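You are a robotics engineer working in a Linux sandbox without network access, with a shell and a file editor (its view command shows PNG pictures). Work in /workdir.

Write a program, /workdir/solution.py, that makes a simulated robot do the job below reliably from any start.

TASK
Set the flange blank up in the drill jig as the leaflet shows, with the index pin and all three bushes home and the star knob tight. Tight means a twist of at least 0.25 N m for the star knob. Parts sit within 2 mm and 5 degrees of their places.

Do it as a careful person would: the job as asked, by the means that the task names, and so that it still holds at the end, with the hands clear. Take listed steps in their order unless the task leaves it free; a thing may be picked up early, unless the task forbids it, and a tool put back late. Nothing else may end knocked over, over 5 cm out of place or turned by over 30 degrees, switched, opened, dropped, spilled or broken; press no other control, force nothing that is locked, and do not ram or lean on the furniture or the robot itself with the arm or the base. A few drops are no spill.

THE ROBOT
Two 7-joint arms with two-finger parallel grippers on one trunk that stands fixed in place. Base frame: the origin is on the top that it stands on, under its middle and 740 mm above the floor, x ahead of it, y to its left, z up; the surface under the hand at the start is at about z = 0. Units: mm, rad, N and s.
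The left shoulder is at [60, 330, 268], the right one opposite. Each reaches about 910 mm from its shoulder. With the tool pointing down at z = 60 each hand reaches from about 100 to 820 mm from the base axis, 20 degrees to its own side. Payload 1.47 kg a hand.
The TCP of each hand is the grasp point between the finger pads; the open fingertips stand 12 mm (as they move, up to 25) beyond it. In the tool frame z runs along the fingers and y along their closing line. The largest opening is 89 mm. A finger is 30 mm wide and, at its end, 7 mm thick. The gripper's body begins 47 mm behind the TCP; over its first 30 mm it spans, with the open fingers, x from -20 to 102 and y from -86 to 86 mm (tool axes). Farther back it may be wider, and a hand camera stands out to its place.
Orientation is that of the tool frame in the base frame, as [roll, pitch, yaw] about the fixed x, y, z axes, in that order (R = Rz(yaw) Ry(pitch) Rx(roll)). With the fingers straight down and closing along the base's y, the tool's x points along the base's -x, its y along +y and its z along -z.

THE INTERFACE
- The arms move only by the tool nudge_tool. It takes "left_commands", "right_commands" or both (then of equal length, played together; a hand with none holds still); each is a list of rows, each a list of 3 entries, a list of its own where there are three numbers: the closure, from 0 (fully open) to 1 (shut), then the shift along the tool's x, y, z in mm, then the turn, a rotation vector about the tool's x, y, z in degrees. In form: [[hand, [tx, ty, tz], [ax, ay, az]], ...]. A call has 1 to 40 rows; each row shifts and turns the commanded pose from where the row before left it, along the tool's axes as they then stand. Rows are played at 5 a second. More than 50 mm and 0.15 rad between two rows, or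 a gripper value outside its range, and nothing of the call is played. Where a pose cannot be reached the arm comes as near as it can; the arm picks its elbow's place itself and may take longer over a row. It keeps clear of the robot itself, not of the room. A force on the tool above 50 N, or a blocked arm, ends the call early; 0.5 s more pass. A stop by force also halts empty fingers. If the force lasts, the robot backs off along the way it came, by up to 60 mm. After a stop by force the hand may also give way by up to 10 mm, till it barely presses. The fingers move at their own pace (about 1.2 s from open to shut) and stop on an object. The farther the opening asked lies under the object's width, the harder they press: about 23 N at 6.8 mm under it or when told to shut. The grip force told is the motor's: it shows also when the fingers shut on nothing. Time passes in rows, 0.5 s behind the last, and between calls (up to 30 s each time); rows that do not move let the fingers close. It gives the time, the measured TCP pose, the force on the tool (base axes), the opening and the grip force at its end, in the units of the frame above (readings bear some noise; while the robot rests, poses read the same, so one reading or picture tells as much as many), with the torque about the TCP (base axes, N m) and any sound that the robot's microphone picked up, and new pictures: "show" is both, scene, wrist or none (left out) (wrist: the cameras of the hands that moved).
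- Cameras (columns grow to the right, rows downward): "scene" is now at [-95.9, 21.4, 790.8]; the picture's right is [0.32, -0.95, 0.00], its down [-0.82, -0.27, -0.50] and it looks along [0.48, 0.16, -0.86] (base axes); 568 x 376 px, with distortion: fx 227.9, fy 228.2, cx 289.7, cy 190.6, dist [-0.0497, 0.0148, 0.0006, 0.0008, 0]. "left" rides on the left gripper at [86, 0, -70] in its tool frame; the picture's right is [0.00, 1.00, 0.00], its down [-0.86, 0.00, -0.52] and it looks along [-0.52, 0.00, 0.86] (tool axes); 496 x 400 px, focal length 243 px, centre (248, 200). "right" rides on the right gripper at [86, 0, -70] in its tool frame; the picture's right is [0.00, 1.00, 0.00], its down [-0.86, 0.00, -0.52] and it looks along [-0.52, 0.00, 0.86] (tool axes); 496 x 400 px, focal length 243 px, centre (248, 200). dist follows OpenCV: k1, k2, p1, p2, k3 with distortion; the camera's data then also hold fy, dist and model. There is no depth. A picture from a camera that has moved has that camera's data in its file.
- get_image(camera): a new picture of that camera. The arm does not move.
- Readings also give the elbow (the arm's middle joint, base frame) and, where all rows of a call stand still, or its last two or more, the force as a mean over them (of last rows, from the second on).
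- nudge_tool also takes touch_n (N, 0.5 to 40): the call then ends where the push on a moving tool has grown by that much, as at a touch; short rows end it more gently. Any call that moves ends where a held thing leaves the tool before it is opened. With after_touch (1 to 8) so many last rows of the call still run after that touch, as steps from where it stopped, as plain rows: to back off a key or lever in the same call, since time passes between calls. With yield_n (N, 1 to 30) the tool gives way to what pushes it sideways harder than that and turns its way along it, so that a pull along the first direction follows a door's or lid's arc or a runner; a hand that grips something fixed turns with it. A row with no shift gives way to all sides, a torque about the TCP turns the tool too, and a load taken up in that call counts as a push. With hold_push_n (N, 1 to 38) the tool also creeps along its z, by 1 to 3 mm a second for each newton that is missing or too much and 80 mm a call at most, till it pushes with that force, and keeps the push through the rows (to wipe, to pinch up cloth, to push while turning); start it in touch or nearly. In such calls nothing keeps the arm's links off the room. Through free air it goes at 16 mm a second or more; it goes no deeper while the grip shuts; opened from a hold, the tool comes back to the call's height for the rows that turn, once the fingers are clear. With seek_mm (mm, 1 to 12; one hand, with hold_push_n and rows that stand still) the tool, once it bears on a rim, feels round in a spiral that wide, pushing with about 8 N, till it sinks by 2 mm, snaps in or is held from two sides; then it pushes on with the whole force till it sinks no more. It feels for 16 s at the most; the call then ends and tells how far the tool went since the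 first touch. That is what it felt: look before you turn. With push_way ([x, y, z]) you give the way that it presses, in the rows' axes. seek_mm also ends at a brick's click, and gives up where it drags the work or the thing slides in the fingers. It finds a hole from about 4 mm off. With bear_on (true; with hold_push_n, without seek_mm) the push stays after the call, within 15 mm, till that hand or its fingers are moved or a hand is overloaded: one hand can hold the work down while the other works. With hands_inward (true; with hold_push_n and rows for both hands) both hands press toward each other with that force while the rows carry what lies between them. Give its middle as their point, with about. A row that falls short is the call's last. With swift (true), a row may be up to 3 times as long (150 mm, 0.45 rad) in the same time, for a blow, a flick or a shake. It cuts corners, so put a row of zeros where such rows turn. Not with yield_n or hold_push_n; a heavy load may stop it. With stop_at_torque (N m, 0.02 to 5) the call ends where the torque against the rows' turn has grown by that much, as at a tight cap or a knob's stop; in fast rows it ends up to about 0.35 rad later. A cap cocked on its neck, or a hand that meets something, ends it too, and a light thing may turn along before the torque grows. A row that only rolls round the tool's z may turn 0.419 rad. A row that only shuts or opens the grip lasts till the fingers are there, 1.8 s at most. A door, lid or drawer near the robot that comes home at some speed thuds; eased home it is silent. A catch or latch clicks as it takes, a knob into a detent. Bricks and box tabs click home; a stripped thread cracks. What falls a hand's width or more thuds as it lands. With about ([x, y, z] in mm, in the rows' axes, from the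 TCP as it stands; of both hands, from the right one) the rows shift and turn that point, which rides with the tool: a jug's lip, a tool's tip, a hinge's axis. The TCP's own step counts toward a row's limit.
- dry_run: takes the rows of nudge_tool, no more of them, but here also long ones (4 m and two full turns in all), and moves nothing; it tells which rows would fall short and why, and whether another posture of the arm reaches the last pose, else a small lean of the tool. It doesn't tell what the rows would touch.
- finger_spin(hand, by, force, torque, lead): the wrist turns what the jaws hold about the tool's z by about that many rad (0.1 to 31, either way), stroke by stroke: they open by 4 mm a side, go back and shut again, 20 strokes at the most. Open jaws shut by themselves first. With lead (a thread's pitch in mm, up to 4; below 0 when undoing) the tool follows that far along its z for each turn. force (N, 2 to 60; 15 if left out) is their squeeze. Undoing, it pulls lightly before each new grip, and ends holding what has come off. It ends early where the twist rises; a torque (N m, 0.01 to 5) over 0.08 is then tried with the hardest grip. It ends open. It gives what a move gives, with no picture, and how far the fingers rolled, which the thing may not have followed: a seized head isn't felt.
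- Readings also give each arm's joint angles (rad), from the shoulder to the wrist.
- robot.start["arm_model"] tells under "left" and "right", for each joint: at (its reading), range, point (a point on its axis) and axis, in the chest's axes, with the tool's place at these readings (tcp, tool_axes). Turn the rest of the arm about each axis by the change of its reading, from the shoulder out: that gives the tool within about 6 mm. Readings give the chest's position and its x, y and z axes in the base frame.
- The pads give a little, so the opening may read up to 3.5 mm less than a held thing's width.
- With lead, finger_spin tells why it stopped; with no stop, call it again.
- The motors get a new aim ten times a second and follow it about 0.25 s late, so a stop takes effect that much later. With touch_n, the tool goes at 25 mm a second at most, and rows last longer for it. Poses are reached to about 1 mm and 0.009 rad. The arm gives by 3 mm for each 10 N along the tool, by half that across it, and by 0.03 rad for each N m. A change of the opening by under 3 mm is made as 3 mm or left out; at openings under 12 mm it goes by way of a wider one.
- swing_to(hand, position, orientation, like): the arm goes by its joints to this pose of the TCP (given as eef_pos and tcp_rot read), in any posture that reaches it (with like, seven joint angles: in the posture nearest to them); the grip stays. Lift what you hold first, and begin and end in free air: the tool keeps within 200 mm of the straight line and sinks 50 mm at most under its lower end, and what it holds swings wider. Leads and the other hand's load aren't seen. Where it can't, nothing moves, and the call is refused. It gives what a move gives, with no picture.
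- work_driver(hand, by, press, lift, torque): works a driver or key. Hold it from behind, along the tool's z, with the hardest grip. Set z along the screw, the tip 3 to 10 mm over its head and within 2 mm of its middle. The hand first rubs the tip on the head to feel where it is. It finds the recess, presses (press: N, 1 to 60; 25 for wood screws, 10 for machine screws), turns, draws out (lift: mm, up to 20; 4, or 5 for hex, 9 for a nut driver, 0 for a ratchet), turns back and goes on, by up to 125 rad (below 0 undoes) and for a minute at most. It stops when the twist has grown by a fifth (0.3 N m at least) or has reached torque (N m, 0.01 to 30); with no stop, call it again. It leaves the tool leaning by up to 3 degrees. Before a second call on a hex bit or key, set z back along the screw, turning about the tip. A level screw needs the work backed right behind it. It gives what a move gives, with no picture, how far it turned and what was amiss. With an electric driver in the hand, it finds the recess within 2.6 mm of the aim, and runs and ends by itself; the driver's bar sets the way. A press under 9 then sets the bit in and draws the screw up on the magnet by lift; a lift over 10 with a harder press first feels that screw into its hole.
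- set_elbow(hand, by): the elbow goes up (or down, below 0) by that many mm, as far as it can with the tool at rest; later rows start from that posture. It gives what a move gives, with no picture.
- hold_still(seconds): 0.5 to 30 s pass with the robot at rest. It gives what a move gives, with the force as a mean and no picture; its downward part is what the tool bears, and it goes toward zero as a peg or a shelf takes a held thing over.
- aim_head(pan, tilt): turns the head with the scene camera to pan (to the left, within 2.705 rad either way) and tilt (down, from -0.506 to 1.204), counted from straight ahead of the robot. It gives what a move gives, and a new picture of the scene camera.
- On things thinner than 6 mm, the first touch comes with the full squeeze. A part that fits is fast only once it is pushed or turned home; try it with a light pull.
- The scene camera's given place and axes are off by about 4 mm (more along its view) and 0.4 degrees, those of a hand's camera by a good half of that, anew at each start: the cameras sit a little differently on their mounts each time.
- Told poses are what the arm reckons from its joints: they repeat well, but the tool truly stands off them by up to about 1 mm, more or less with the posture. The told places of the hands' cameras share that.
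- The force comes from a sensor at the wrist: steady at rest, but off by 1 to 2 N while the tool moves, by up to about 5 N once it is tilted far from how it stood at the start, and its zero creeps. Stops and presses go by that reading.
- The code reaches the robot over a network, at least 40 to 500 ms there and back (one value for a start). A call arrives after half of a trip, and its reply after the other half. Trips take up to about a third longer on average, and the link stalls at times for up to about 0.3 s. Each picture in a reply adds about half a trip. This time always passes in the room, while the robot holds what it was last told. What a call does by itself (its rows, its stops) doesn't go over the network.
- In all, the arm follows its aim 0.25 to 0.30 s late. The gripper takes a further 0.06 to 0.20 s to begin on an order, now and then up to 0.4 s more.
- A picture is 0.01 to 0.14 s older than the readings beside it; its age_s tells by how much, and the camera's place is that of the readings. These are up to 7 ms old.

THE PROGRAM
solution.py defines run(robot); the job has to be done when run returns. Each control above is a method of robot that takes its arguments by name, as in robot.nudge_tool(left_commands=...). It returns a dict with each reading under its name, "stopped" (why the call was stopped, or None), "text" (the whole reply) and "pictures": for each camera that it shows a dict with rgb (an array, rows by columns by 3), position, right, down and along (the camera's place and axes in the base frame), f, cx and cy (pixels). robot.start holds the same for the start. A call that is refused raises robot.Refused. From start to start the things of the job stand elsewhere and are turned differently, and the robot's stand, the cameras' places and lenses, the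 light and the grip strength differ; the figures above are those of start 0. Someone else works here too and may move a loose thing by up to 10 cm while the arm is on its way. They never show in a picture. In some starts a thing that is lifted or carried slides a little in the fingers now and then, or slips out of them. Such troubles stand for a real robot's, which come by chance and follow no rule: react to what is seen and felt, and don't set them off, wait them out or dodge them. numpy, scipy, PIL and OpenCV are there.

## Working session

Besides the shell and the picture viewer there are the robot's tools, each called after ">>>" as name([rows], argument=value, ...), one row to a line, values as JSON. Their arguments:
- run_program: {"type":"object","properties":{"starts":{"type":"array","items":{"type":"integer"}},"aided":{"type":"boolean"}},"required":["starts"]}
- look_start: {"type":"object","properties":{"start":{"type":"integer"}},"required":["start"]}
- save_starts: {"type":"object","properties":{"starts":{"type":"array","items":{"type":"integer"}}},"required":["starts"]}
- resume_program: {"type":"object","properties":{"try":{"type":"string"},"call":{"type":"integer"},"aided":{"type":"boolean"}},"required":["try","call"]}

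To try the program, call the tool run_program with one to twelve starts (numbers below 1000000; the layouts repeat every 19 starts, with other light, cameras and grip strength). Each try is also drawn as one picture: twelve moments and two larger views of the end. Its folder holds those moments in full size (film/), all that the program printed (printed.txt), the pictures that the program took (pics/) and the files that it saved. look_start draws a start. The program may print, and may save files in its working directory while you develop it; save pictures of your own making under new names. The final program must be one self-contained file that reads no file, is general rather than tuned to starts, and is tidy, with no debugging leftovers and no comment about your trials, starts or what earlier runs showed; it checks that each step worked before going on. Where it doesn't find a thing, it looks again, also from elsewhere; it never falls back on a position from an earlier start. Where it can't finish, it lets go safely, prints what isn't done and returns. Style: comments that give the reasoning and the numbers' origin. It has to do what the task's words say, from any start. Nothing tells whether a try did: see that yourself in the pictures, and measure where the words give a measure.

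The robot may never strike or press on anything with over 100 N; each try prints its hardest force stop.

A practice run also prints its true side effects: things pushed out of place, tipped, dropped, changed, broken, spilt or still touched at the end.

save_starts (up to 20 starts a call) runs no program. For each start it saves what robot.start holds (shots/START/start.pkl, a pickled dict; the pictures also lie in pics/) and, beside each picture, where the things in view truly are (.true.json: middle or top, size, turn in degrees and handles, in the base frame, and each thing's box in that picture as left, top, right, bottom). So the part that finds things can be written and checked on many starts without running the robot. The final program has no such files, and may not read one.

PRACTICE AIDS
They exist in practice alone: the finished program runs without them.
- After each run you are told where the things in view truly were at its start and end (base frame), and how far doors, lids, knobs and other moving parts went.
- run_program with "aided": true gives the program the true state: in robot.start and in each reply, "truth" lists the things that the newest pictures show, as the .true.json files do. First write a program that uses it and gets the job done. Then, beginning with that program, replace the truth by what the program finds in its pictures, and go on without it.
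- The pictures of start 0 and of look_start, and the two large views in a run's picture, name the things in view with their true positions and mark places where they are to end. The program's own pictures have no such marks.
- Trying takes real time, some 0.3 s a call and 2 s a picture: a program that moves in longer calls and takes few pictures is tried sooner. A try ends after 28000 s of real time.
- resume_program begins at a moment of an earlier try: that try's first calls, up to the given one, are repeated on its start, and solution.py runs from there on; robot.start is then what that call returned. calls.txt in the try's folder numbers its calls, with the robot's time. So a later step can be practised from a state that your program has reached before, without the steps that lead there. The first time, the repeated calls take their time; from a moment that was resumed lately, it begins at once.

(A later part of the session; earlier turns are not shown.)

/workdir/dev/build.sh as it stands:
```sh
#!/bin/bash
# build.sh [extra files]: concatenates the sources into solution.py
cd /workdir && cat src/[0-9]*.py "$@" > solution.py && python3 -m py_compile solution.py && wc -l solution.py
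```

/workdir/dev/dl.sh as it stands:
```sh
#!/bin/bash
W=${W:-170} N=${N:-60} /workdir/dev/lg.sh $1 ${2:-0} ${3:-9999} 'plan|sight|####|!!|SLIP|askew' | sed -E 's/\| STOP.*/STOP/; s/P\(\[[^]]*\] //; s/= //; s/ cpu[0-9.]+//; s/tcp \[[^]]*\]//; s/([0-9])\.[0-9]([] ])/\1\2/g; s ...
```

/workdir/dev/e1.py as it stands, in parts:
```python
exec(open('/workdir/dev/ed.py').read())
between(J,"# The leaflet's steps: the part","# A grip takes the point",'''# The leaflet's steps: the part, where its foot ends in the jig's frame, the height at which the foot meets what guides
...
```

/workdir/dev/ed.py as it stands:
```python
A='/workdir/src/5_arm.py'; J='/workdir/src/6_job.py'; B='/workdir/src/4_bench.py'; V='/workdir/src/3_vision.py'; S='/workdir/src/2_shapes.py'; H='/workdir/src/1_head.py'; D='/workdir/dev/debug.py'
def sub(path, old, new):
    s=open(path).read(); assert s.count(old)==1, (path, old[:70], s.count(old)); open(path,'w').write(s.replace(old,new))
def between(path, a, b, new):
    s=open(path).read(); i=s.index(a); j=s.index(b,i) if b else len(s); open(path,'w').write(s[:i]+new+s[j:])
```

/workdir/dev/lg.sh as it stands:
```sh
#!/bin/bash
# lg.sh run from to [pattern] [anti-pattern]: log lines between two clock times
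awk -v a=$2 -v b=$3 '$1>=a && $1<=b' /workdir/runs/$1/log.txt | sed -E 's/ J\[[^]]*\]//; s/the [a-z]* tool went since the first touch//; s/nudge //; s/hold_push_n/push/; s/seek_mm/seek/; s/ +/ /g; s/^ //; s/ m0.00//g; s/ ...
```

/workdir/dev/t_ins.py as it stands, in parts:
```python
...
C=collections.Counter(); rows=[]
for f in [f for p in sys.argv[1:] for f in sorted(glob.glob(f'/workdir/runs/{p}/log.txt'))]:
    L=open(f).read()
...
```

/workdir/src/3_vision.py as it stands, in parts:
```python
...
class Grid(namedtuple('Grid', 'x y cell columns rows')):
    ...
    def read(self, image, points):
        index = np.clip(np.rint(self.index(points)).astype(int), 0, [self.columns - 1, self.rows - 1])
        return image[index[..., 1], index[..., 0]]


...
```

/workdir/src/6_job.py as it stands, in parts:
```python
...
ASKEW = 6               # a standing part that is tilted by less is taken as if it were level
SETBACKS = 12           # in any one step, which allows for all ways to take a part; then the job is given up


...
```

>>> run_program(starts=[200,201,202,203,204,205,206,207,208,209,210,211])

```text
start 200: the program ran to its end; ended at 525 s after 212 calls; force stops 0; side effects: none; picture: runs/031_start200/film.png
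truly, at the start (base frame, mm): flange blank middle [131.0, 95.0, 15.0], turned -140.0 degrees; jig plate middle [229.0, 407.0, 13.0], turned 120.0 degrees; drill bush middle [379.0, 57.0, 12.0], turned -128.0 degrees; drill bush middle [292.0, -61.0, 12.0], turned -47.0 degrees; clamp washer middle [368.0, 234.0, 5.0], turned 152.0 degrees; flange jig leaflet middle [581.0, 41.0, 133.0], turned -89.0 degrees; bush block middle [360.0, -170.0, 11.0], turned -90.0 degrees; sealed tin middle [600.0, -430.0, 35.0], turned -102.0 degrees
truly, at the end (base frame, mm): jig plate middle [290.0, 84.0, 49.0], turned -90.0 degrees; drill bush middle [323.0, 80.0, 48.0], turned -158.0 degrees; drill bush middle [256.0, 81.0, 48.0], turned -111.0 degrees; drill bush middle [290.0, 139.0, 48.0], turned -108.0 degrees; index pin middle [290.0, 26.0, 44.0], turned 75.0 degrees; clamp washer middle [291.0, 100.0, 66.0], turned 122.0 degrees; chip brush middle [588.0, 575.0, 6.0], turned -72.0 degrees
The jig is set up and the star knob is tight.
clock 524.9

start 201: the program ran to its end; ended at 557 s after 225 calls; force stops 0; side effects: none; picture: runs/031_start201/film.png
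truly, at the start (base frame, mm): flange blank middle [274.0, 479.0, 15.0], turned -41.0 degrees; jig plate middle [433.0, 437.0, 13.0], turned -90.0 degrees; drill bush middle [494.0, -90.0, 12.0], turned -36.0 degrees; drill bush middle [482.0, 108.0, 12.0], turned 27.0 degrees; drill bush middle [211.0, 140.0, 12.0], turned -107.0 degrees; index pin middle [270.0, 1.0, 31.0], turned 145.0 degrees; clamp washer middle [267.0, 10.0, 5.0], turned -71.0 degrees; star knob middle [247.0, 281.0, 14.0], turned -111.0 degrees; bush block middle [410.0, -70.0, 11.0], turned -90.0 degrees; flange jig leaflet middle [622.0, 210.0, 133.0], turned -91.0 degrees
truly, at the end (base frame, mm): jig plate middle [340.0, 183.0, 49.0], turned -90.0 degrees; drill bush middle [340.0, 239.0, 48.0], turned 67.0 degrees; drill bush middle [374.0, 180.0, 48.0], turned 178.0 degrees; drill bush middle [306.0, 180.0, 48.0], turned -62.0 degrees; index pin middle [340.0, 126.0, 44.0], turned 159.0 degrees; clamp washer middle [341.0, 200.0, 66.0], turned -38.0 degrees; star knob middle [340.0, 200.0, 85.0], turned 171.0 degrees
Setback: the jig plate does not stand as it did.
The jig is set up and the star knob is tight.
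clock 557.1

start 202: the program ran to its end; ended at 493 s after 220 calls; force stops 0; side effects: none; picture: runs/031_start202/film.png
truly, at the start (base frame, mm): flange blank middle [298.0, 191.0, 15.0], turned 10.0 degrees; jig plate middle [456.0, 239.0, 13.0], turned 90.0 degrees; drill bush middle [311.0, -136.0, 12.0], turned 9.0 degrees; drill bush middle [479.0, -408.0, 12.0], turned 73.0 degrees; drill bush middle [373.0, -193.0, 12.0], turned 151.0 degrees; index pin middle [325.0, -237.0, 22.0], turned -147.0 degrees; clamp washer middle [290.0, -27.0, 5.0], turned -37.0 degrees; star knob middle [484.0, -42.0, 14.0], turned -162.0 degrees; bush block middle [460.0, -220.0, 11.0], turned -90.0 degrees; flange jig leaflet middle [679.0, 50.0, 133.0], turned -90.0 degrees
truly, at the end (base frame, mm): flange blank middle [390.0, 50.0, 41.0], turned -6.0 degrees; jig plate middle [390.0, 34.0, 49.0], turned -90.0 degrees; drill bush middle [424.0, 31.0, 48.0], turned 84.0 degrees; drill bush middle [389.0, 89.0, 48.0], turned -136.0 degrees; drill bush middle [356.0, 30.0, 48.0], turned 46.0 degrees; index pin middle [390.0, -24.0, 44.0], turned -137.0 degrees; clamp washer middle [390.0, 51.0, 66.0], turned -37.0 degrees; star knob middle [390.0, 50.0, 85.0], turned -170.0 degrees
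Setback: the jig plate does not stand as it did.
The jig is set up and the star knob is tight.
clock 492.7

start 203: the program ran to its end; ended at 542 s after 240 calls; force stops 0; side effects: none; picture: runs/031_start203/film.png
truly, at the start (base frame, mm): flange blank middle [256.0, 339.0, 15.0], turned 97.0 degrees; jig plate middle [457.0, 280.0, 13.0], turned 117.0 degrees; drill bush middle [549.0, 129.0, 12.0], turned -56.0 degrees; drill bush middle [254.0, 71.0, 12.0], turned -101.0 degrees; drill bush middle [350.0, -231.0, 12.0], turned 155.0 degrees; index pin middle [174.0, -35.0, 22.0], turned 19.0 degrees; clamp washer middle [197.0, -336.0, 5.0], turned 108.0 degrees; star knob middle [633.0, -273.0, 14.0], turned 22.0 degrees; bush block middle [460.0, -220.0, 11.0], turned -90.0 degrees; flange jig leaflet middle [682.0, 25.0, 133.0], turned -91.0 degrees
truly, at the end (base frame, mm): flange blank middle [390.0, 50.0, 41.0], turned 51.0 degrees; jig plate middle [390.0, 33.0, 49.0], turned -90.0 degrees; drill bush middle [390.0, 89.0, 48.0], turned -159.0 degrees; drill bush middle [423.0, 31.0, 48.0], turned 154.0 degrees; drill bush middle [356.0, 30.0, 48.0], turned -160.0 degrees; index pin middle [390.0, -24.0, 44.0], turned 49.0 degrees; clamp washer middle [391.0, 50.0, 66.0], turned -155.0 degrees; star knob middle [390.0, 50.0, 85.0], turned -173.0 degrees
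Setback: the clamp washer slipped out of the fingers.
The jig is set up and the star knob is tight.
clock 542.0

start 204: the program ran to its end; ended at 1077 s after 494 calls; force stops 0; side effects: none; picture: runs/031_start204/film.png
truly, at the start (base frame, mm): flange blank middle [191.0, 328.0, 15.0], turned -95.0 degrees; jig plate middle [440.0, 420.0, 13.0], turned -117.0 degrees; drill bush middle [654.0, -295.0, 12.0], turned -53.0 degrees; drill bush middle [331.0, 144.0, 12.0], turned -101.0 degrees; drill bush middle [179.0, -65.0, 12.0], turned -84.0 degrees; index pin middle [588.0, -378.0, 22.0], turned -120.0 degrees; clamp washer middle [343.0, -233.0, 5.0], turned 92.0 degrees; star knob middle [484.0, 45.0, 14.0], turned -12.0 degrees; flange jig leaflet middle [664.0, 42.0, 133.0], turned -91.0 degrees; bush block middle [460.0, -220.0, 11.0], turned -90.0 degrees
truly, at the end (base frame, mm): flange blank middle [390.0, 50.0, 41.0], turned -157.0 degrees; jig plate middle [390.0, 34.0, 49.0], turned -90.0 degrees; drill bush middle [423.0, 31.0, 48.0], turned 127.0 degrees; drill bush middle [356.0, 31.0, 48.0], turned -139.0 degrees; drill bush middle [389.0, 89.0, 48.0], turned -55.0 degrees; index pin middle [390.0, -24.0, 44.0], turned -50.0 degrees; clamp washer middle [391.0, 50.0, 67.0], turned 122.0 degrees; star knob middle [390.0, 50.0, 85.0], turned -47.0 degrees
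Setback: the drill bush does not stand as it did.
Setback: the drill bush slipped out of the fingers.
Setback: the drill bush slipped out of the fingers.
Setback: the drill bush slipped out of the fingers.
Setback: the drill bush slipped out of the fingers.
Setback: the drill bush slipped out of the fingers.
Setback: the drill bush slipped out of the fingers.
The jig is set up and the star knob is tight.
clock 1077.2

start 205: the program ran to its end; ended at 511 s after 199 calls; force stops 0; side effects: none; picture: runs/031_start205/film.png
truly, at the start (base frame, mm): flange blank middle [262.0, 220.0, 15.0], turned 22.0 degrees; jig plate middle [452.0, 268.0, 13.0], turned -50.0 degrees; drill bush middle [238.0, -99.0, 12.0], turned 74.0 degrees; drill bush middle [244.0, 44.0, 12.0], turned -62.0 degrees; drill bush middle [385.0, -92.0, 12.0], turned -30.0 degrees; index pin middle [475.0, -29.0, 22.0], turned 71.0 degrees; star knob middle [264.0, -11.0, 14.0], turned -160.0 degrees; bush block middle [460.0, -220.0, 11.0], turned -90.0 degrees; flange jig leaflet middle [660.0, 81.0, 133.0], turned -91.0 degrees
truly, at the end (base frame, mm): flange blank middle [390.0, 50.0, 41.0], turned 8.0 degrees; jig plate middle [390.0, 34.0, 49.0], turned -90.0 degrees; drill bush middle [423.0, 31.0, 48.0], turned 163.0 degrees; drill bush middle [390.0, 89.0, 48.0], turned 136.0 degrees; index pin middle [390.0, -24.0, 44.0], turned 73.0 degrees; star knob middle [390.0, 50.0, 85.0], turned -109.0 degrees
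The jig is set up and the star knob is tight.
clock 510.9

start 206: the program ran to its end; ended at 454 s after 179 calls; force stops 0; side effects: none; picture: runs/031_start206/film.png
truly, at the start (base frame, mm): flange blank middle [269.0, 149.0, 15.0], turned -18.0 degrees; jig plate middle [325.0, 365.0, 13.0], turned 128.0 degrees; drill bush middle [256.0, -52.0, 12.0], turned 92.0 degrees; drill bush middle [343.0, -99.0, 12.0], turned 123.0 degrees; index pin middle [207.0, -140.0, 22.0], turned 78.0 degrees; clamp washer middle [242.0, 40.0, 5.0], turned 108.0 degrees; star knob middle [469.0, -408.0, 14.0], turned -97.0 degrees; bush block middle [460.0, -220.0, 11.0], turned -90.0 degrees; flange jig leaflet middle [629.0, -73.0, 133.0], turned -97.0 degrees
truly, at the end (base frame, mm): flange blank middle [390.0, 50.0, 41.0], turned -21.0 degrees; jig plate middle [390.0, 33.0, 49.0], turned -90.0 degrees; drill bush middle [389.0, 89.0, 48.0], turned -68.0 degrees; index pin middle [390.0, -24.0, 44.0], turned 120.0 degrees
The jig is set up and the star knob is tight.
clock 454.4

start 207: the program ran to its end; ended at 827 s after 360 calls; force stops 0; side effects: none; picture: runs/031_start207/film.png
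truly, at the start (base frame, mm): flange blank middle [542.0, 573.0, 15.0], turned 64.0 degrees; jig plate middle [353.0, 391.0, 13.0], turned 100.0 degrees; drill bush middle [517.0, 150.0, 12.0], turned -91.0 degrees; drill bush middle [284.0, -116.0, 12.0], turned -174.0 degrees; drill bush middle [560.0, -267.0, 12.0], turned -53.0 degrees; index pin middle [348.0, 30.0, 22.0], turned -42.0 degrees; clamp washer middle [218.0, 32.0, 5.0], turned 18.0 degrees; star knob middle [564.0, -164.0, 14.0], turned -92.0 degrees; bush block middle [460.0, -70.0, 11.0], turned -90.0 degrees; flange jig leaflet middle [653.0, 253.0, 133.0], turned -82.0 degrees
truly, at the end (base frame, mm): jig plate middle [390.0, 184.0, 49.0], turned -90.0 degrees; drill bush middle [356.0, 180.0, 48.0], turned 138.0 degrees; drill bush middle [424.0, 181.0, 48.0], turned 81.0 degrees; drill bush middle [390.0, 239.0, 48.0], turned 113.0 degrees; index pin middle [390.0, 126.0, 44.0], turned -61.0 degrees; clamp washer middle [390.0, 200.0, 66.0], turned 64.0 degrees
Setback: the flange blank slipped out of the fingers.
Setback: the index pin is not home.
Setback: the fingers did not get down to the index pin.
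Setback: the drill bush does not stand as it did.
The jig is set up and the star knob is tight.
clock 827.1

start 208: the program ran to its end; ended at 751 s after 314 calls; force stops 0; side effects: none; picture: runs/031_start208/film.png
truly, at the start (base frame, mm): flange blank middle [211.0, 195.0, 15.0], turned 148.0 degrees; jig plate middle [364.0, 441.0, 13.0], turned 97.0 degrees; drill bush middle [518.0, -151.0, 12.0], turned 26.0 degrees; drill bush middle [321.0, -36.0, 12.0], turned 168.0 degrees; drill bush middle [478.0, 10.0, 12.0], turned -134.0 degrees; clamp washer middle [440.0, 153.0, 5.0], turned 118.0 degrees; star knob middle [200.0, -258.0, 14.0], turned -47.0 degrees; bush block middle [410.0, -170.0, 11.0], turned -90.0 degrees; flange jig leaflet middle [628.0, 103.0, 133.0], turned -92.0 degrees
truly, at the end (base frame, mm): jig plate middle [340.0, 84.0, 49.0], turned -90.0 degrees; drill bush middle [340.0, 139.0, 48.0], turned -126.0 degrees; drill bush middle [374.0, 81.0, 48.0], turned -128.0 degrees; drill bush middle [306.0, 81.0, 48.0], turned 168.0 degrees; index pin middle [340.0, 26.0, 44.0], turned 14.0 degrees; clamp washer middle [340.0, 99.0, 66.0], turned 103.0 degrees; star knob middle [340.0, 100.0, 85.0], turned 19.0 degrees
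Setback: the drill bush slipped out of the fingers.
Setback: the drill bush slipped out of the fingers.
The jig is set up and the star knob is tight.
clock 750.5

start 209: the program ran to its end; ended at 543 s after 223 calls; force stops 0; side effects: none; picture: runs/031_start209/film.png
truly, at the start (base frame, mm): flange blank middle [253.0, 158.0, 15.0], turned -47.0 degrees; jig plate middle [443.0, 390.0, 13.0], turned -25.0 degrees; drill bush middle [584.0, -144.0, 12.0], turned 88.0 degrees; drill bush middle [495.0, -13.0, 10.0], turned 91.0 degrees; index pin middle [498.0, 77.0, 22.0], turned 100.0 degrees; clamp washer middle [480.0, 189.0, 5.0], turned 124.0 degrees; star knob middle [250.0, -93.0, 14.0], turned 124.0 degrees; bush block middle [441.0, -77.0, 11.0], turned -88.0 degrees; flange jig leaflet middle [668.0, 189.0, 133.0], turned -87.0 degrees
truly, at the end (base frame, mm): jig plate middle [390.0, 133.0, 49.0], turned -90.0 degrees; drill bush middle [391.0, 189.0, 48.0], turned -167.0 degrees; drill bush middle [357.0, 130.0, 48.0], turned -103.0 degrees; drill bush middle [424.0, 130.0, 48.0], turned 111.0 degrees; index pin middle [390.0, 76.0, 44.0], turned 87.0 degrees; clamp washer middle [389.0, 150.0, 66.0], turned 147.0 degrees; star knob middle [390.0, 150.0, 85.0], turned 169.0 degrees
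The jig is set up and the star knob is tight.
clock 542.9

start 210: the program ran to its end; ended at 478 s after 195 calls; force stops 0; side effects: none; picture: runs/031_start210/film.png
truly, at the start (base frame, mm): flange blank middle [208.0, 255.0, 15.0], turned 5.0 degrees; jig plate middle [363.0, 263.0, 13.0], turned -92.0 degrees; drill bush middle [150.0, -119.0, 12.0], turned -6.0 degrees; drill bush middle [462.0, 166.0, 12.0], turned 35.0 degrees; drill bush middle [272.0, -169.0, 12.0], turned 178.0 degrees; index pin middle [464.0, 6.0, 22.0], turned -34.0 degrees; clamp washer middle [179.0, 38.0, 5.0], turned 96.0 degrees; star knob middle [520.0, -222.0, 14.0], turned -19.0 degrees; bush block middle [410.0, -170.0, 11.0], turned -90.0 degrees; flange jig leaflet middle [627.0, 102.0, 133.0], turned -91.0 degrees; sealed tin middle [650.0, -430.0, 35.0], turned -102.0 degrees
truly, at the end (base frame, mm): flange blank middle [340.0, 100.0, 41.0], turned -2.0 degrees; jig plate middle [340.0, 83.0, 49.0], turned -90.0 degrees; drill bush middle [306.0, 80.0, 48.0], turned -96.0 degrees; drill bush middle [340.0, 139.0, 48.0], turned 35.0 degrees; drill bush middle [374.0, 81.0, 48.0], turned 148.0 degrees; index pin middle [340.0, 26.0, 44.0], turned -49.0 degrees; clamp washer middle [341.0, 100.0, 66.0], turned 81.0 degrees; star knob middle [340.0, 100.0, 85.0], turned -45.0 degrees
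The jig is set up and the star knob is tight.
clock 477.8

start 211: the program ran to its end; ended at 645 s after 275 calls; force stops 0; side effects: none; picture: runs/031_start211/film.png
truly, at the start (base frame, mm): flange blank middle [483.0, 303.0, 15.0], turned 93.0 degrees; jig plate middle [439.0, 103.0, 13.0], turned -79.0 degrees; drill bush middle [598.0, -333.0, 12.0], turned -132.0 degrees; drill bush middle [466.0, -160.0, 12.0], turned 113.0 degrees; drill bush middle [471.0, -110.0, 12.0], turned 54.0 degrees; index pin middle [213.0, -402.0, 22.0], turned -141.0 degrees; clamp washer middle [330.0, -323.0, 5.0], turned 155.0 degrees; star knob middle [247.0, -145.0, 14.0], turned -83.0 degrees; bush block middle [460.0, -320.0, 11.0], turned -90.0 degrees; flange jig leaflet middle [653.0, -16.0, 133.0], turned -94.0 degrees
truly, at the end (base frame, mm): flange blank middle [390.0, -50.0, 41.0], turned 46.0 degrees; jig plate middle [390.0, -67.0, 49.0], turned -90.0 degrees; drill bush middle [390.0, -11.0, 48.0], turned -8.0 degrees; drill bush middle [357.0, -70.0, 48.0], turned -119.0 degrees; drill bush middle [424.0, -70.0, 48.0], turned 25.0 degrees; index pin middle [390.0, -124.0, 44.0], turned -63.0 degrees; clamp washer middle [390.0, -49.0, 67.0], turned -160.0 degrees; star knob middle [390.0, -50.0, 85.0], turned 64.0 degrees
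Setback: the fingers did not get the drill bush.
The jig is set up and the star knob is tight.
clock 644.9
```

```bash
cd /workdir && cat > dev/ends.py <<'E'
"""ends.py PREFIX: montage of the last hand-camera picture of each try, and the end of its film."""
import sys,glob,cv2,numpy as np,os
tiles=[]
for r in sorted(glob.glob('/workdir/runs/'+sys.argv[1]+'*')):
    p=sorted(glob.glob(r+'/pics/*_left.png')+glob.glob(r+'/pics/*_right.png'))[-1]
    im=cv2.imread(p)[110:330,138:358]; im=cv2.resize(im,(320,320),interpolation=cv2.INTER_CUBIC)
    im=(255*(im/255.)**.75).astype(np.uint8)
    cv2.putText(im,os.path.basename(r)[4:],(4,16),0,.55,(0,255,255),2); tiles.append(im)
while len(tiles)%4: tiles.append(0*tiles[0])
cv2.imwrite('/tmp/ends.png',np.vstack([np.hstack(tiles[i:i+4]) for i in range(0,len(tiles),4)]))
E
python3 dev/ends.py 031; grep -c CRASH runs/031*/log.txt | grep -v ':0'
```

```text
(no output)
```

View /tmp/ends.png

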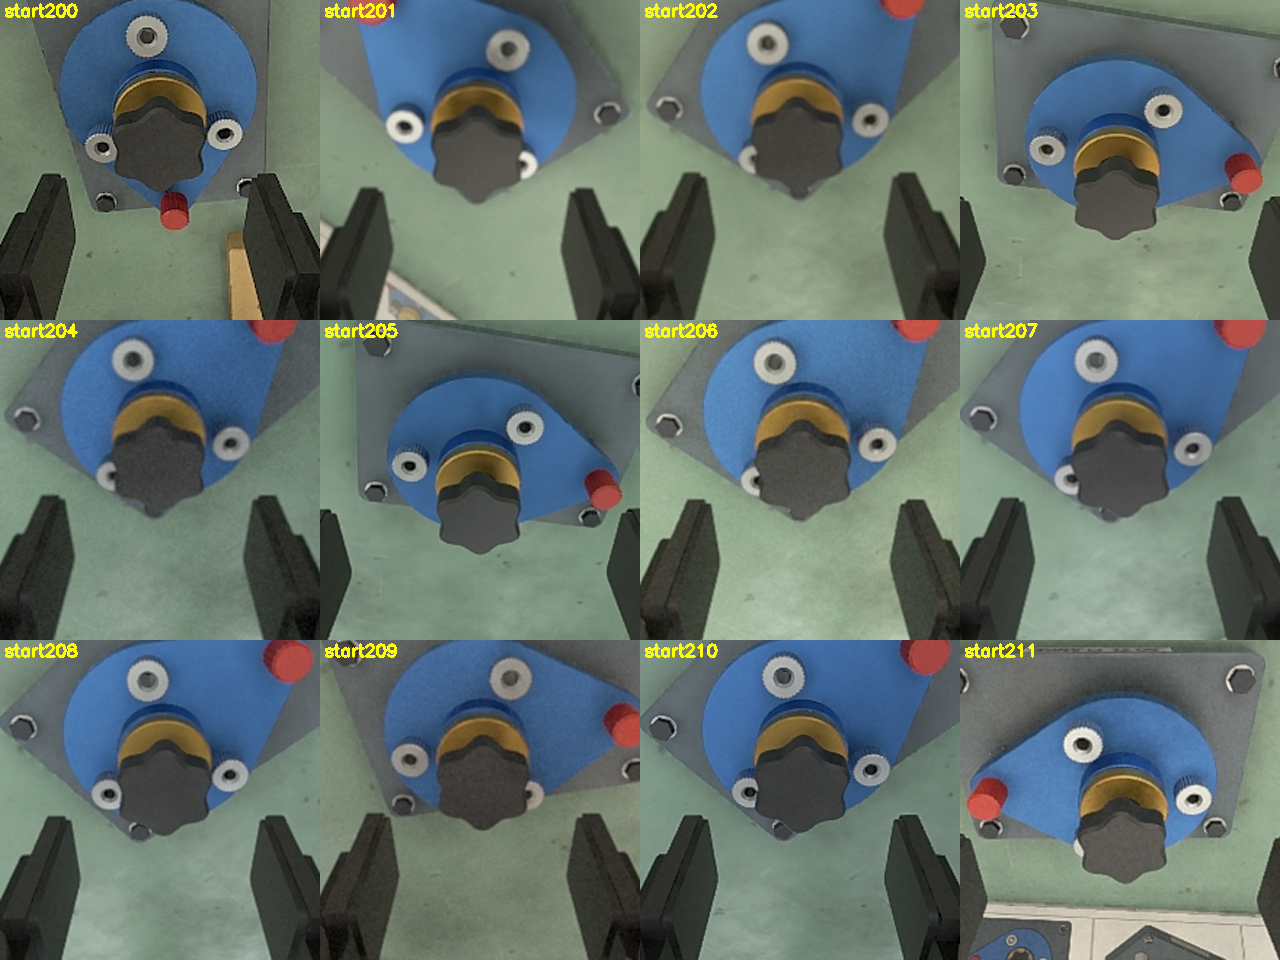

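View /workdir/runs/031_start206/film.png

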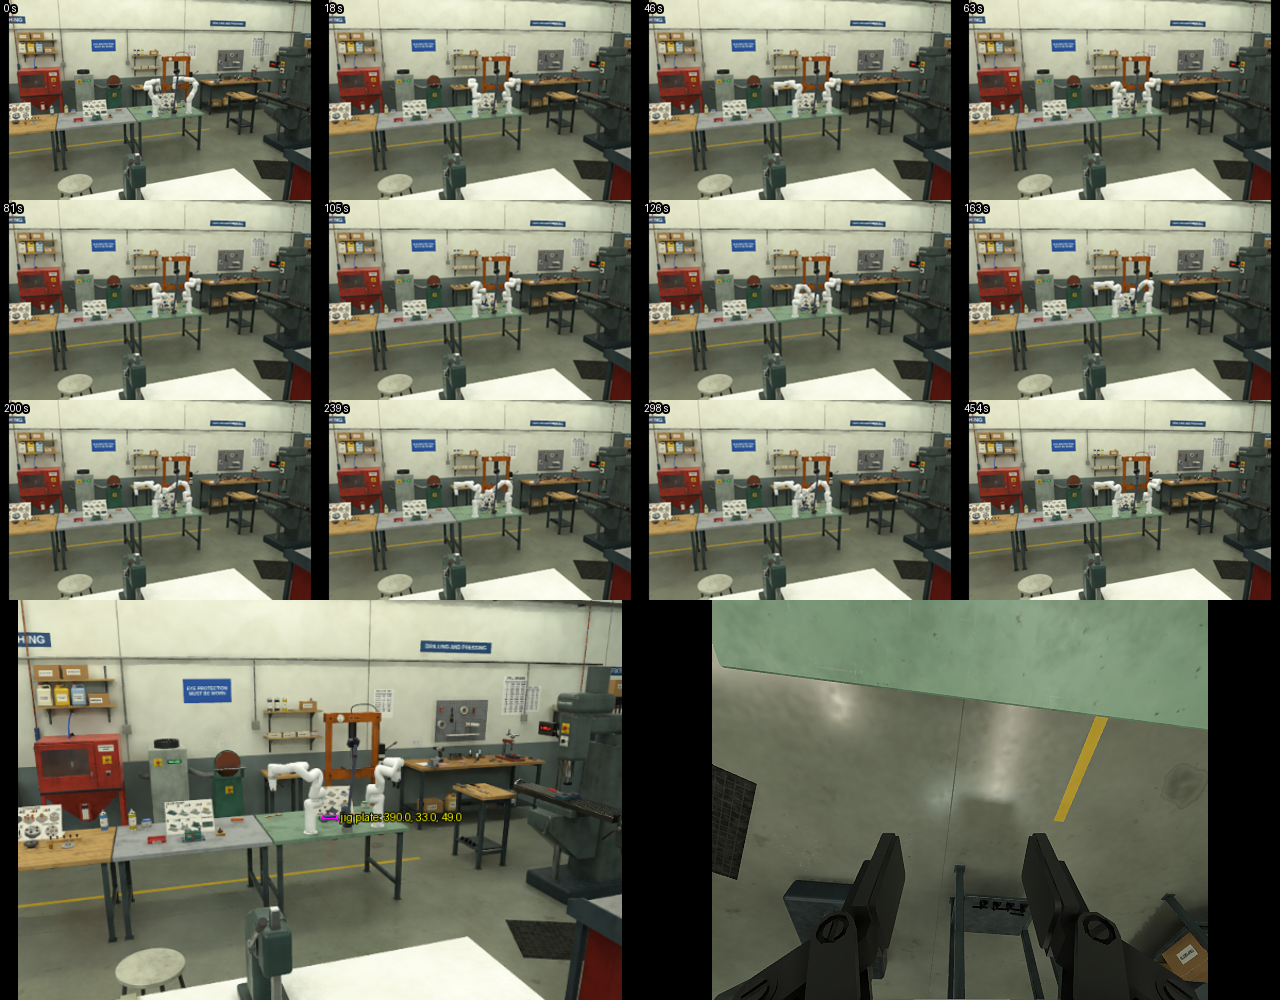

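```bash
cd /workdir && N=70 W=175 dev/dl.sh 031_start204 150 800
```

```text
150 plan (R W(w17 p0 rNone) y-45 p0) 39.50) 
169 plan (R W(w17 p0 rNone) y135 p0) 39.50) 
176 sight <pin [587 -378 0] m0.64> 
178 sight <pin [586 -378 0] m1.00> 
200 plan (R W(w20 p0 rNone) y-120 p0) 42) 
203 sight <bush [179 -63 0] m0.69> 
206 sight <bush [178 -64 0] m0.83> 
231 plan (L W(w20 p0 rNone) y-75 p0) 42) 
240 sight <bush [332 144 0] m0.66> 
242 !! sight the drill bush does not stand as it did
262 askew 37 <bush m0.69> mid [352 217 11] lean0 floor0 
262 plan (L W(w20 p0 rNone) y15 p0) 42) 
285 plan (R W(w20 p0 rNone) y-30 p0) 42) 
291 sight <bush [653 -295 0] m0.76> 
294 sight <bush [653 -295 0] m0.83> 
329 plan (L W(w20 p0 rNone) y15 p0) 42) 
335 sight <bush [360 199 0] m0.64> 
338 sight <bush [360 199 0] m0.93> 
345 . SLIP L [356 103 150] w0 row 6 (left hand): the held thing left the tool
345 !! insert the drill bush slipped out of the fingers
389 plan (L W(w20 p0 r0) y72 p0) 42) 
395 sight <bush [415 196 8] y-96 t82 m0.55> 
398 sight <bush [414 196 8] y-96 t82 m0.49> 
406 . SLIP L [410 182 149] w0 row 7 (left hand): the held thing left the tool
406 !! set_down the drill bush slipped out of the fingers
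445 plan (L W(w20 p0 r0) y92 p0) 42) 
449 sight <bush [410 197 8] y-76 t82 m0.60> 
452 sight <bush [410 197 8] y-76 t82 m0.54> 
460 . SLIP L [411 188 149] w0 row 9 (left hand): the held thing left the tool
460 !! set_down the drill bush slipped out of the fingers
505 plan (L W(w20 p0 r0) y132 p0) 42) 
509 sight <bush [399 208 8] y-60 t82 m0.57> 
512 sight <bush [399 208 8] y-60 t82 m0.54> 
523 . SLIP L [402 204 150] w0 row 20 (left hand): the held thing left the tool
523 !! set_down the drill bush slipped out of the fingers
571 plan (L W(w20 p0 r0) y60 p0) 42) 
576 sight <bush [463 274 8] y-128 t82 m0.82> 
579 sight <bush [463 274 8] y-128 t82 m0.85> 
592 plan (L W(w20 p-56 r26) y-142 p-56) 42) 
601 sight <bush [448 288 8] y-152 t82 m0.78> 
604 sight <bush [449 288 8] y-156 t82 m0.80> 
619 plan (L W(w20 p0 rNone) y-150 p0) 42) 
622 sight <bush [442 280 0] m0.63> 
625 sight <bush [442 279 0] m1.00> 
633 . SLIP L [412 187 149] w0 row 13 (left hand): the held thing left the tool
633 !! insert the drill bush slipped out of the fingers
674 plan (L W(w20 p0 r0) y152 p0) 42) 
679 sight <bush [411 210 8] y156 t82 m0.63> 
681 sight <bush [412 210 8] y156 t82 m0.49> 
695 plan (L W(w20 p-56 r26) y114 p-56) 42) 
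699 sight <bush [405 192 8] y100 t82 m0.67> 
701 sight <bush [405 192 8] y100 t82 m0.71> 
709 . SLIP L [401 218 149] w0 row 5 (left hand): the held thing left the tool
709 !! set_down the drill bush slipped out of the fingers
749 plan (L W(w14 p0 r-60) y15 p0) 36) 
753 sight <bush [341 210 23] y180 t180 m0.56> 
756 sight <bush [342 210 23] y180 t180 m0.70> 
770 plan (L W(w20 p-56 r26) y-151 p-56) 42) 
783 sight <bush [371 250 8] y-160 t82 m0.76> 
786 sight <bush [371 249 8] y-160 t82 m0.81> 
```

```bash
cd /workdir && N=44 W=175 dev/dl.sh 031_start207 0 520; echo; N=16 W=175 dev/lg.sh 031_start208 0 900 'SLIP|plan|pick'; grep -B12 '!!' runs/031_start211/log.txt | sed -E 's/ J\[[^]]*\]//' | cut -c1-160
```

```text
44 plan (L W(w36 p0 rNone) y60 p0) 58) 
62 plan (L W(w36 p0 rNone) y-120 p0) 58) 
67 sight <blank [542 573 0] m0.93> 
70 sight <blank [541 572 0] m1.00> 
76 . SLIP L [454 527 150] w0 row 6 (left hand): the held thing left the tool
76 !! insert the flange blank slipped out of the fingers
122 plan (L W(w36 p0 rNone) y60 p0) 58) 
127 sight <blank [537 570 0] m0.96> 
129 sight <blank [538 570 0] m0.97> 
155 plan (L W(w48 p0 rNone) y45 p0) 70) 
158 sight <plate [355 375 0] y100 m0.87> 
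161 sight <plate [355 373 0] y100 m0.84> 
184 plan (L W(w17 p0 rNone) y-165 p0) 39.50) 
187 sight <pin [347 29 0] m0.67> 
190 sight <pin [347 29 0] m1.00> 
197 . SLIP L [386 117 150] w0 row 6 (left hand): the held thing left the tool
197 !! insert the index pin slipped out of the fingers
220 !! check the index pin is not home
237 askew 38 <pin y-142 t50 m0.67> mid [348 146 18] lean-142 floor0 
237 plan (L W(w17 p0 r0) y-142 p0) 39.50) 
251 !! pick no get down to the index pin
272 askew 42 <pin y-41 t54 m0.74> mid [329 147 20] lean-41 floor3 
272 plan (L W(w44 p-20 r-20) y49 p-20) 66) 
296 plan (L W(w17 p-58 r28) y-94 p-58) 39.50) 
311 sight <pin [239 140 7] y-96 t86 m0.71> 
314 sight <pin [239 140 7] y-96 t86 m0.73> 
332 plan (L W(w17 p0 rNone) y135 p0) 39.50) 
337 sight <pin [240 116 0] m0.66> 
340 sight <pin [240 116 0] m1.00> 
361 plan (L W(w20 p0 rNone) y120 p0) 42) 
365 sight <bush [283 -117 0] m0.58> 
367 !! sight the drill bush does not stand as it did
390 askew 54 <bush m0.68> mid [379 -119 11] lean0 floor0 
402 plan (R W(w20 p0 rNone) y0 p0) 42) 
420 plan (R W(w20 p0 rNone) y-45 p0) 42) 
437 plan (R W(w20 p0 rNone) y105 p0) 42) 
442 sight <bush [560 -265 0] m0.72> 
445 sight <bush [560 -266 0] m1.00> 
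472 plan (R W(w20 p0 rNone) y-120 p0) 42) 
477 sight <bush [360 -118 0] m0.69> 
479 sight <bush [360 -119 0] m0.93> 
512 plan (L W(w14 p0 r-60) y15 p0) 36) 
516 sight <bush [515 149 23] y180 t180 m0.53> 
519 sight <bush [515 149 23] y180 t180 m0.77> 

47.4 = plan (L W(w36 p20 r20) P([209.9 194.6 40.9] y45 p20) 58) 
66.2 = plan (L W(w36 p20 r20) P([210.8 195.0 40.9] y-180 p20) 58) 
72.3 > pick L <blank [210.6 195.7 0.0] m0.92> W(w36 p20 r20)
84.9 = plan (L W(w36 p0 rNone) P([160.0 80.0 37.2] y150 p0) 58) 
92.1 > pick L <blank [159.1 80.1 0.0] m0.93> W(w36 p0 rNone)
112.0 = plan (L W(w48 p0 rNone) P([365.0 426.2 37.4] y-120 p0) 70) 
118.5 > pick L <plate [365.7 426.0 0.0] y97.5 m0.88> W(w48 p0 rNone)
142.9 = plan (L W(w17.5 p0 rNone) P([209.8 -3.8 53.5] y30 p0) 39.50) 
150.3 > pick L <pin [209.6 -4.0 0.0] m1.00> W(w17.5 p0 rNone)
174.7 = plan (R W(w20 p0 rNone) P([517.9 -152.4 38.0] y60 p0) 42) 
193.6 = plan (R W(w20 p0 rNone) P([517.9 -152.4 38.0] y60 p0) 42) 
203.2 > pick R <bush [518.6 -151.2 0.0] m1.00> W(w20 p0 rNone)
227.2 = plan (R W(w20 p0 rNone) P([320.9 -37.1 38.0] y90 p0) 42) 
237.0 > pick R <bush [321.0 -35.9 0.0] m1.00> W(w20 p0 rNone)
258.8 = plan (R W(w20 p0 rNone) P([476.4 11.8 38.0] y-15 p0) 42) 
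270.1 > pick R <bush [478.6 9.9 0.0] m0.83> W(w20 p0 rNone)
 287.8   > fetch  drill bush
 287.8    = plan (R W(w20 p0 rNone) P([559.0 -321.7 38.0] y60 p0) 42)  
 290.5    . R nudge 7  [558.2 -322.1 151.0]  w41.7 F[0.4 0.4 -0.2] 
 291.4    . look v44 R P([557.8 -322.5 151.2] y60 p0)
 291.4    = sight <bush [559.3 -320.7 0.0] y0.0 t0.0 m0.73>  
 293.0    . R nudge 3  [558.6 -322.4 64.7]  w41.7 F[0.2 -0.2 0.0] 
 293.9    . look v45 R P([558.7 -322.7 64.8] y60 p-0)
 293.9    = sight <bush [559.9 -320.4 0.0] y0.0 t0.0 m1.00>  
 293.9    > pick  R <bush [559.9 -320.4 0.0] y0.0 t0.0 m1.00> W(w20 p0 rNone)
 295.1     . R nudge 1  [558.9 -322.9 54.5]  w41.7 F[0.4 -0.1 -0.2] 
 296.9     . R nudge 5 {'touch_n': 6} [558.6 -322.4 37.7]  w41.7 F[0.4 -0.2 0.3] 
 298.6     . R nudge 1  [558.5 -322.3 37.8]  w0.0 F[0.3 -0.3 -0.2] 
 298.6     !! pick the fingers did not get the drill bush
```

```bash
cd /workdir && grep '= survey' runs/031_start211/log.txt | cut -c1-420; N=40 W=150 dev/dl.sh 031_start211 200 420; grep 'askew' runs/031_start211/log.txt | cut -c1-200
```

```text
  37.8    = survey  (<jig [392.0 -52.6 0.0] y-90.0 t0.0 m0.55>)<blank [485.0 303.0 0.0] y0.0 t0.0 m0.97> <plate [437.1 119.8 0.0] y-80.0 t0.0 m0.92> <pin [211.2 -405.2 0.0] y0.0 t0.0 m0.68> <bush [598.5 -333.9 0.0] y0.0 t0.0 m0.74> <bush [469.5 -110.3 0.0] y0.0 t0.0 m0.74> <bush [464.9 -159.9 0.0] y0.0 t0.0 m0.72> <washer [328.2 -324.0 0.0] y0.0 t0.0 m0.68> <knob [248.0 -144.8 0.0] y40.0 t0.0 m0.90> cpu3.9
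216 plan (R W(w20 p0 r0) y0 p0) 42) 
221 sight <bush [471 -111 0] m0.69> 
224 sight <bush [471 -110 0] m0.87> 
236 plan (R W(w20 p-20 r-20) y135 p-20) 42) 
244 sight <bush [466 -161 0] m0.67> 
247 sight <bush [466 -160 0] m0.93> 
259 plan (R W(w20 p0 rNone) y150 p0) 42) 
263 sight <bush [360 -240 0] m0.60> 
265 sight <bush [359 -240 0] m0.83> 
287 plan (R W(w20 p0 rNone) y60 p0) 42) 
291 sight <bush [559 -320 0] m0.73> 
293 sight <bush [559 -320 0] m1.00> 
298 !! pick no get the drill bush
317 askew 46 <bush y94 t84 m0.87> mid [567 -393 10] lean94 floor0 
317 plan (R W(w20 p0 r0) y-86 p0) 42) 
340 plan (R W(w20 p-56 r26) y-49 p-56) 42) 
350 sight <bush [550 -354 8] y-60 t82 m0.69> 
352 sight <bush [550 -355 8] y-48 t82 m0.87> 
370 plan (R W(w20 p0 rNone) y-180 p0) 42) 
375 sight <bush [560 -361 0] m0.63> 
378 sight <bush [560 -361 0] m0.97> 
404 plan (R W(w46 p0 rNone) y60 p0) 68) 
408 sight <washer [329 -325 0] m0.73> 
411 sight <washer [329 -324 0] m0.99> 
 317.2     askew (v46 v47 v48) <bush [568.7 -405.2 8.8] y94.0 t84.0 m0.87> mid [567.9 -393.8 10.0] lean94 floor0 
```

```bash
cd /workdir && python3 - <<'E'
exec(open('/workdir/dev/ed.py').read())
sub(J, """SETBACKS = 12           # in any one step, which allows for all ways to take a part; then the job is given up
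""", """SETBACKS = 20           # in any one step, enough for a part that keeps slipping; then the job is given up
""")
E
dev/build.sh dev/debug.py
```

```text
1664 solution.py
```

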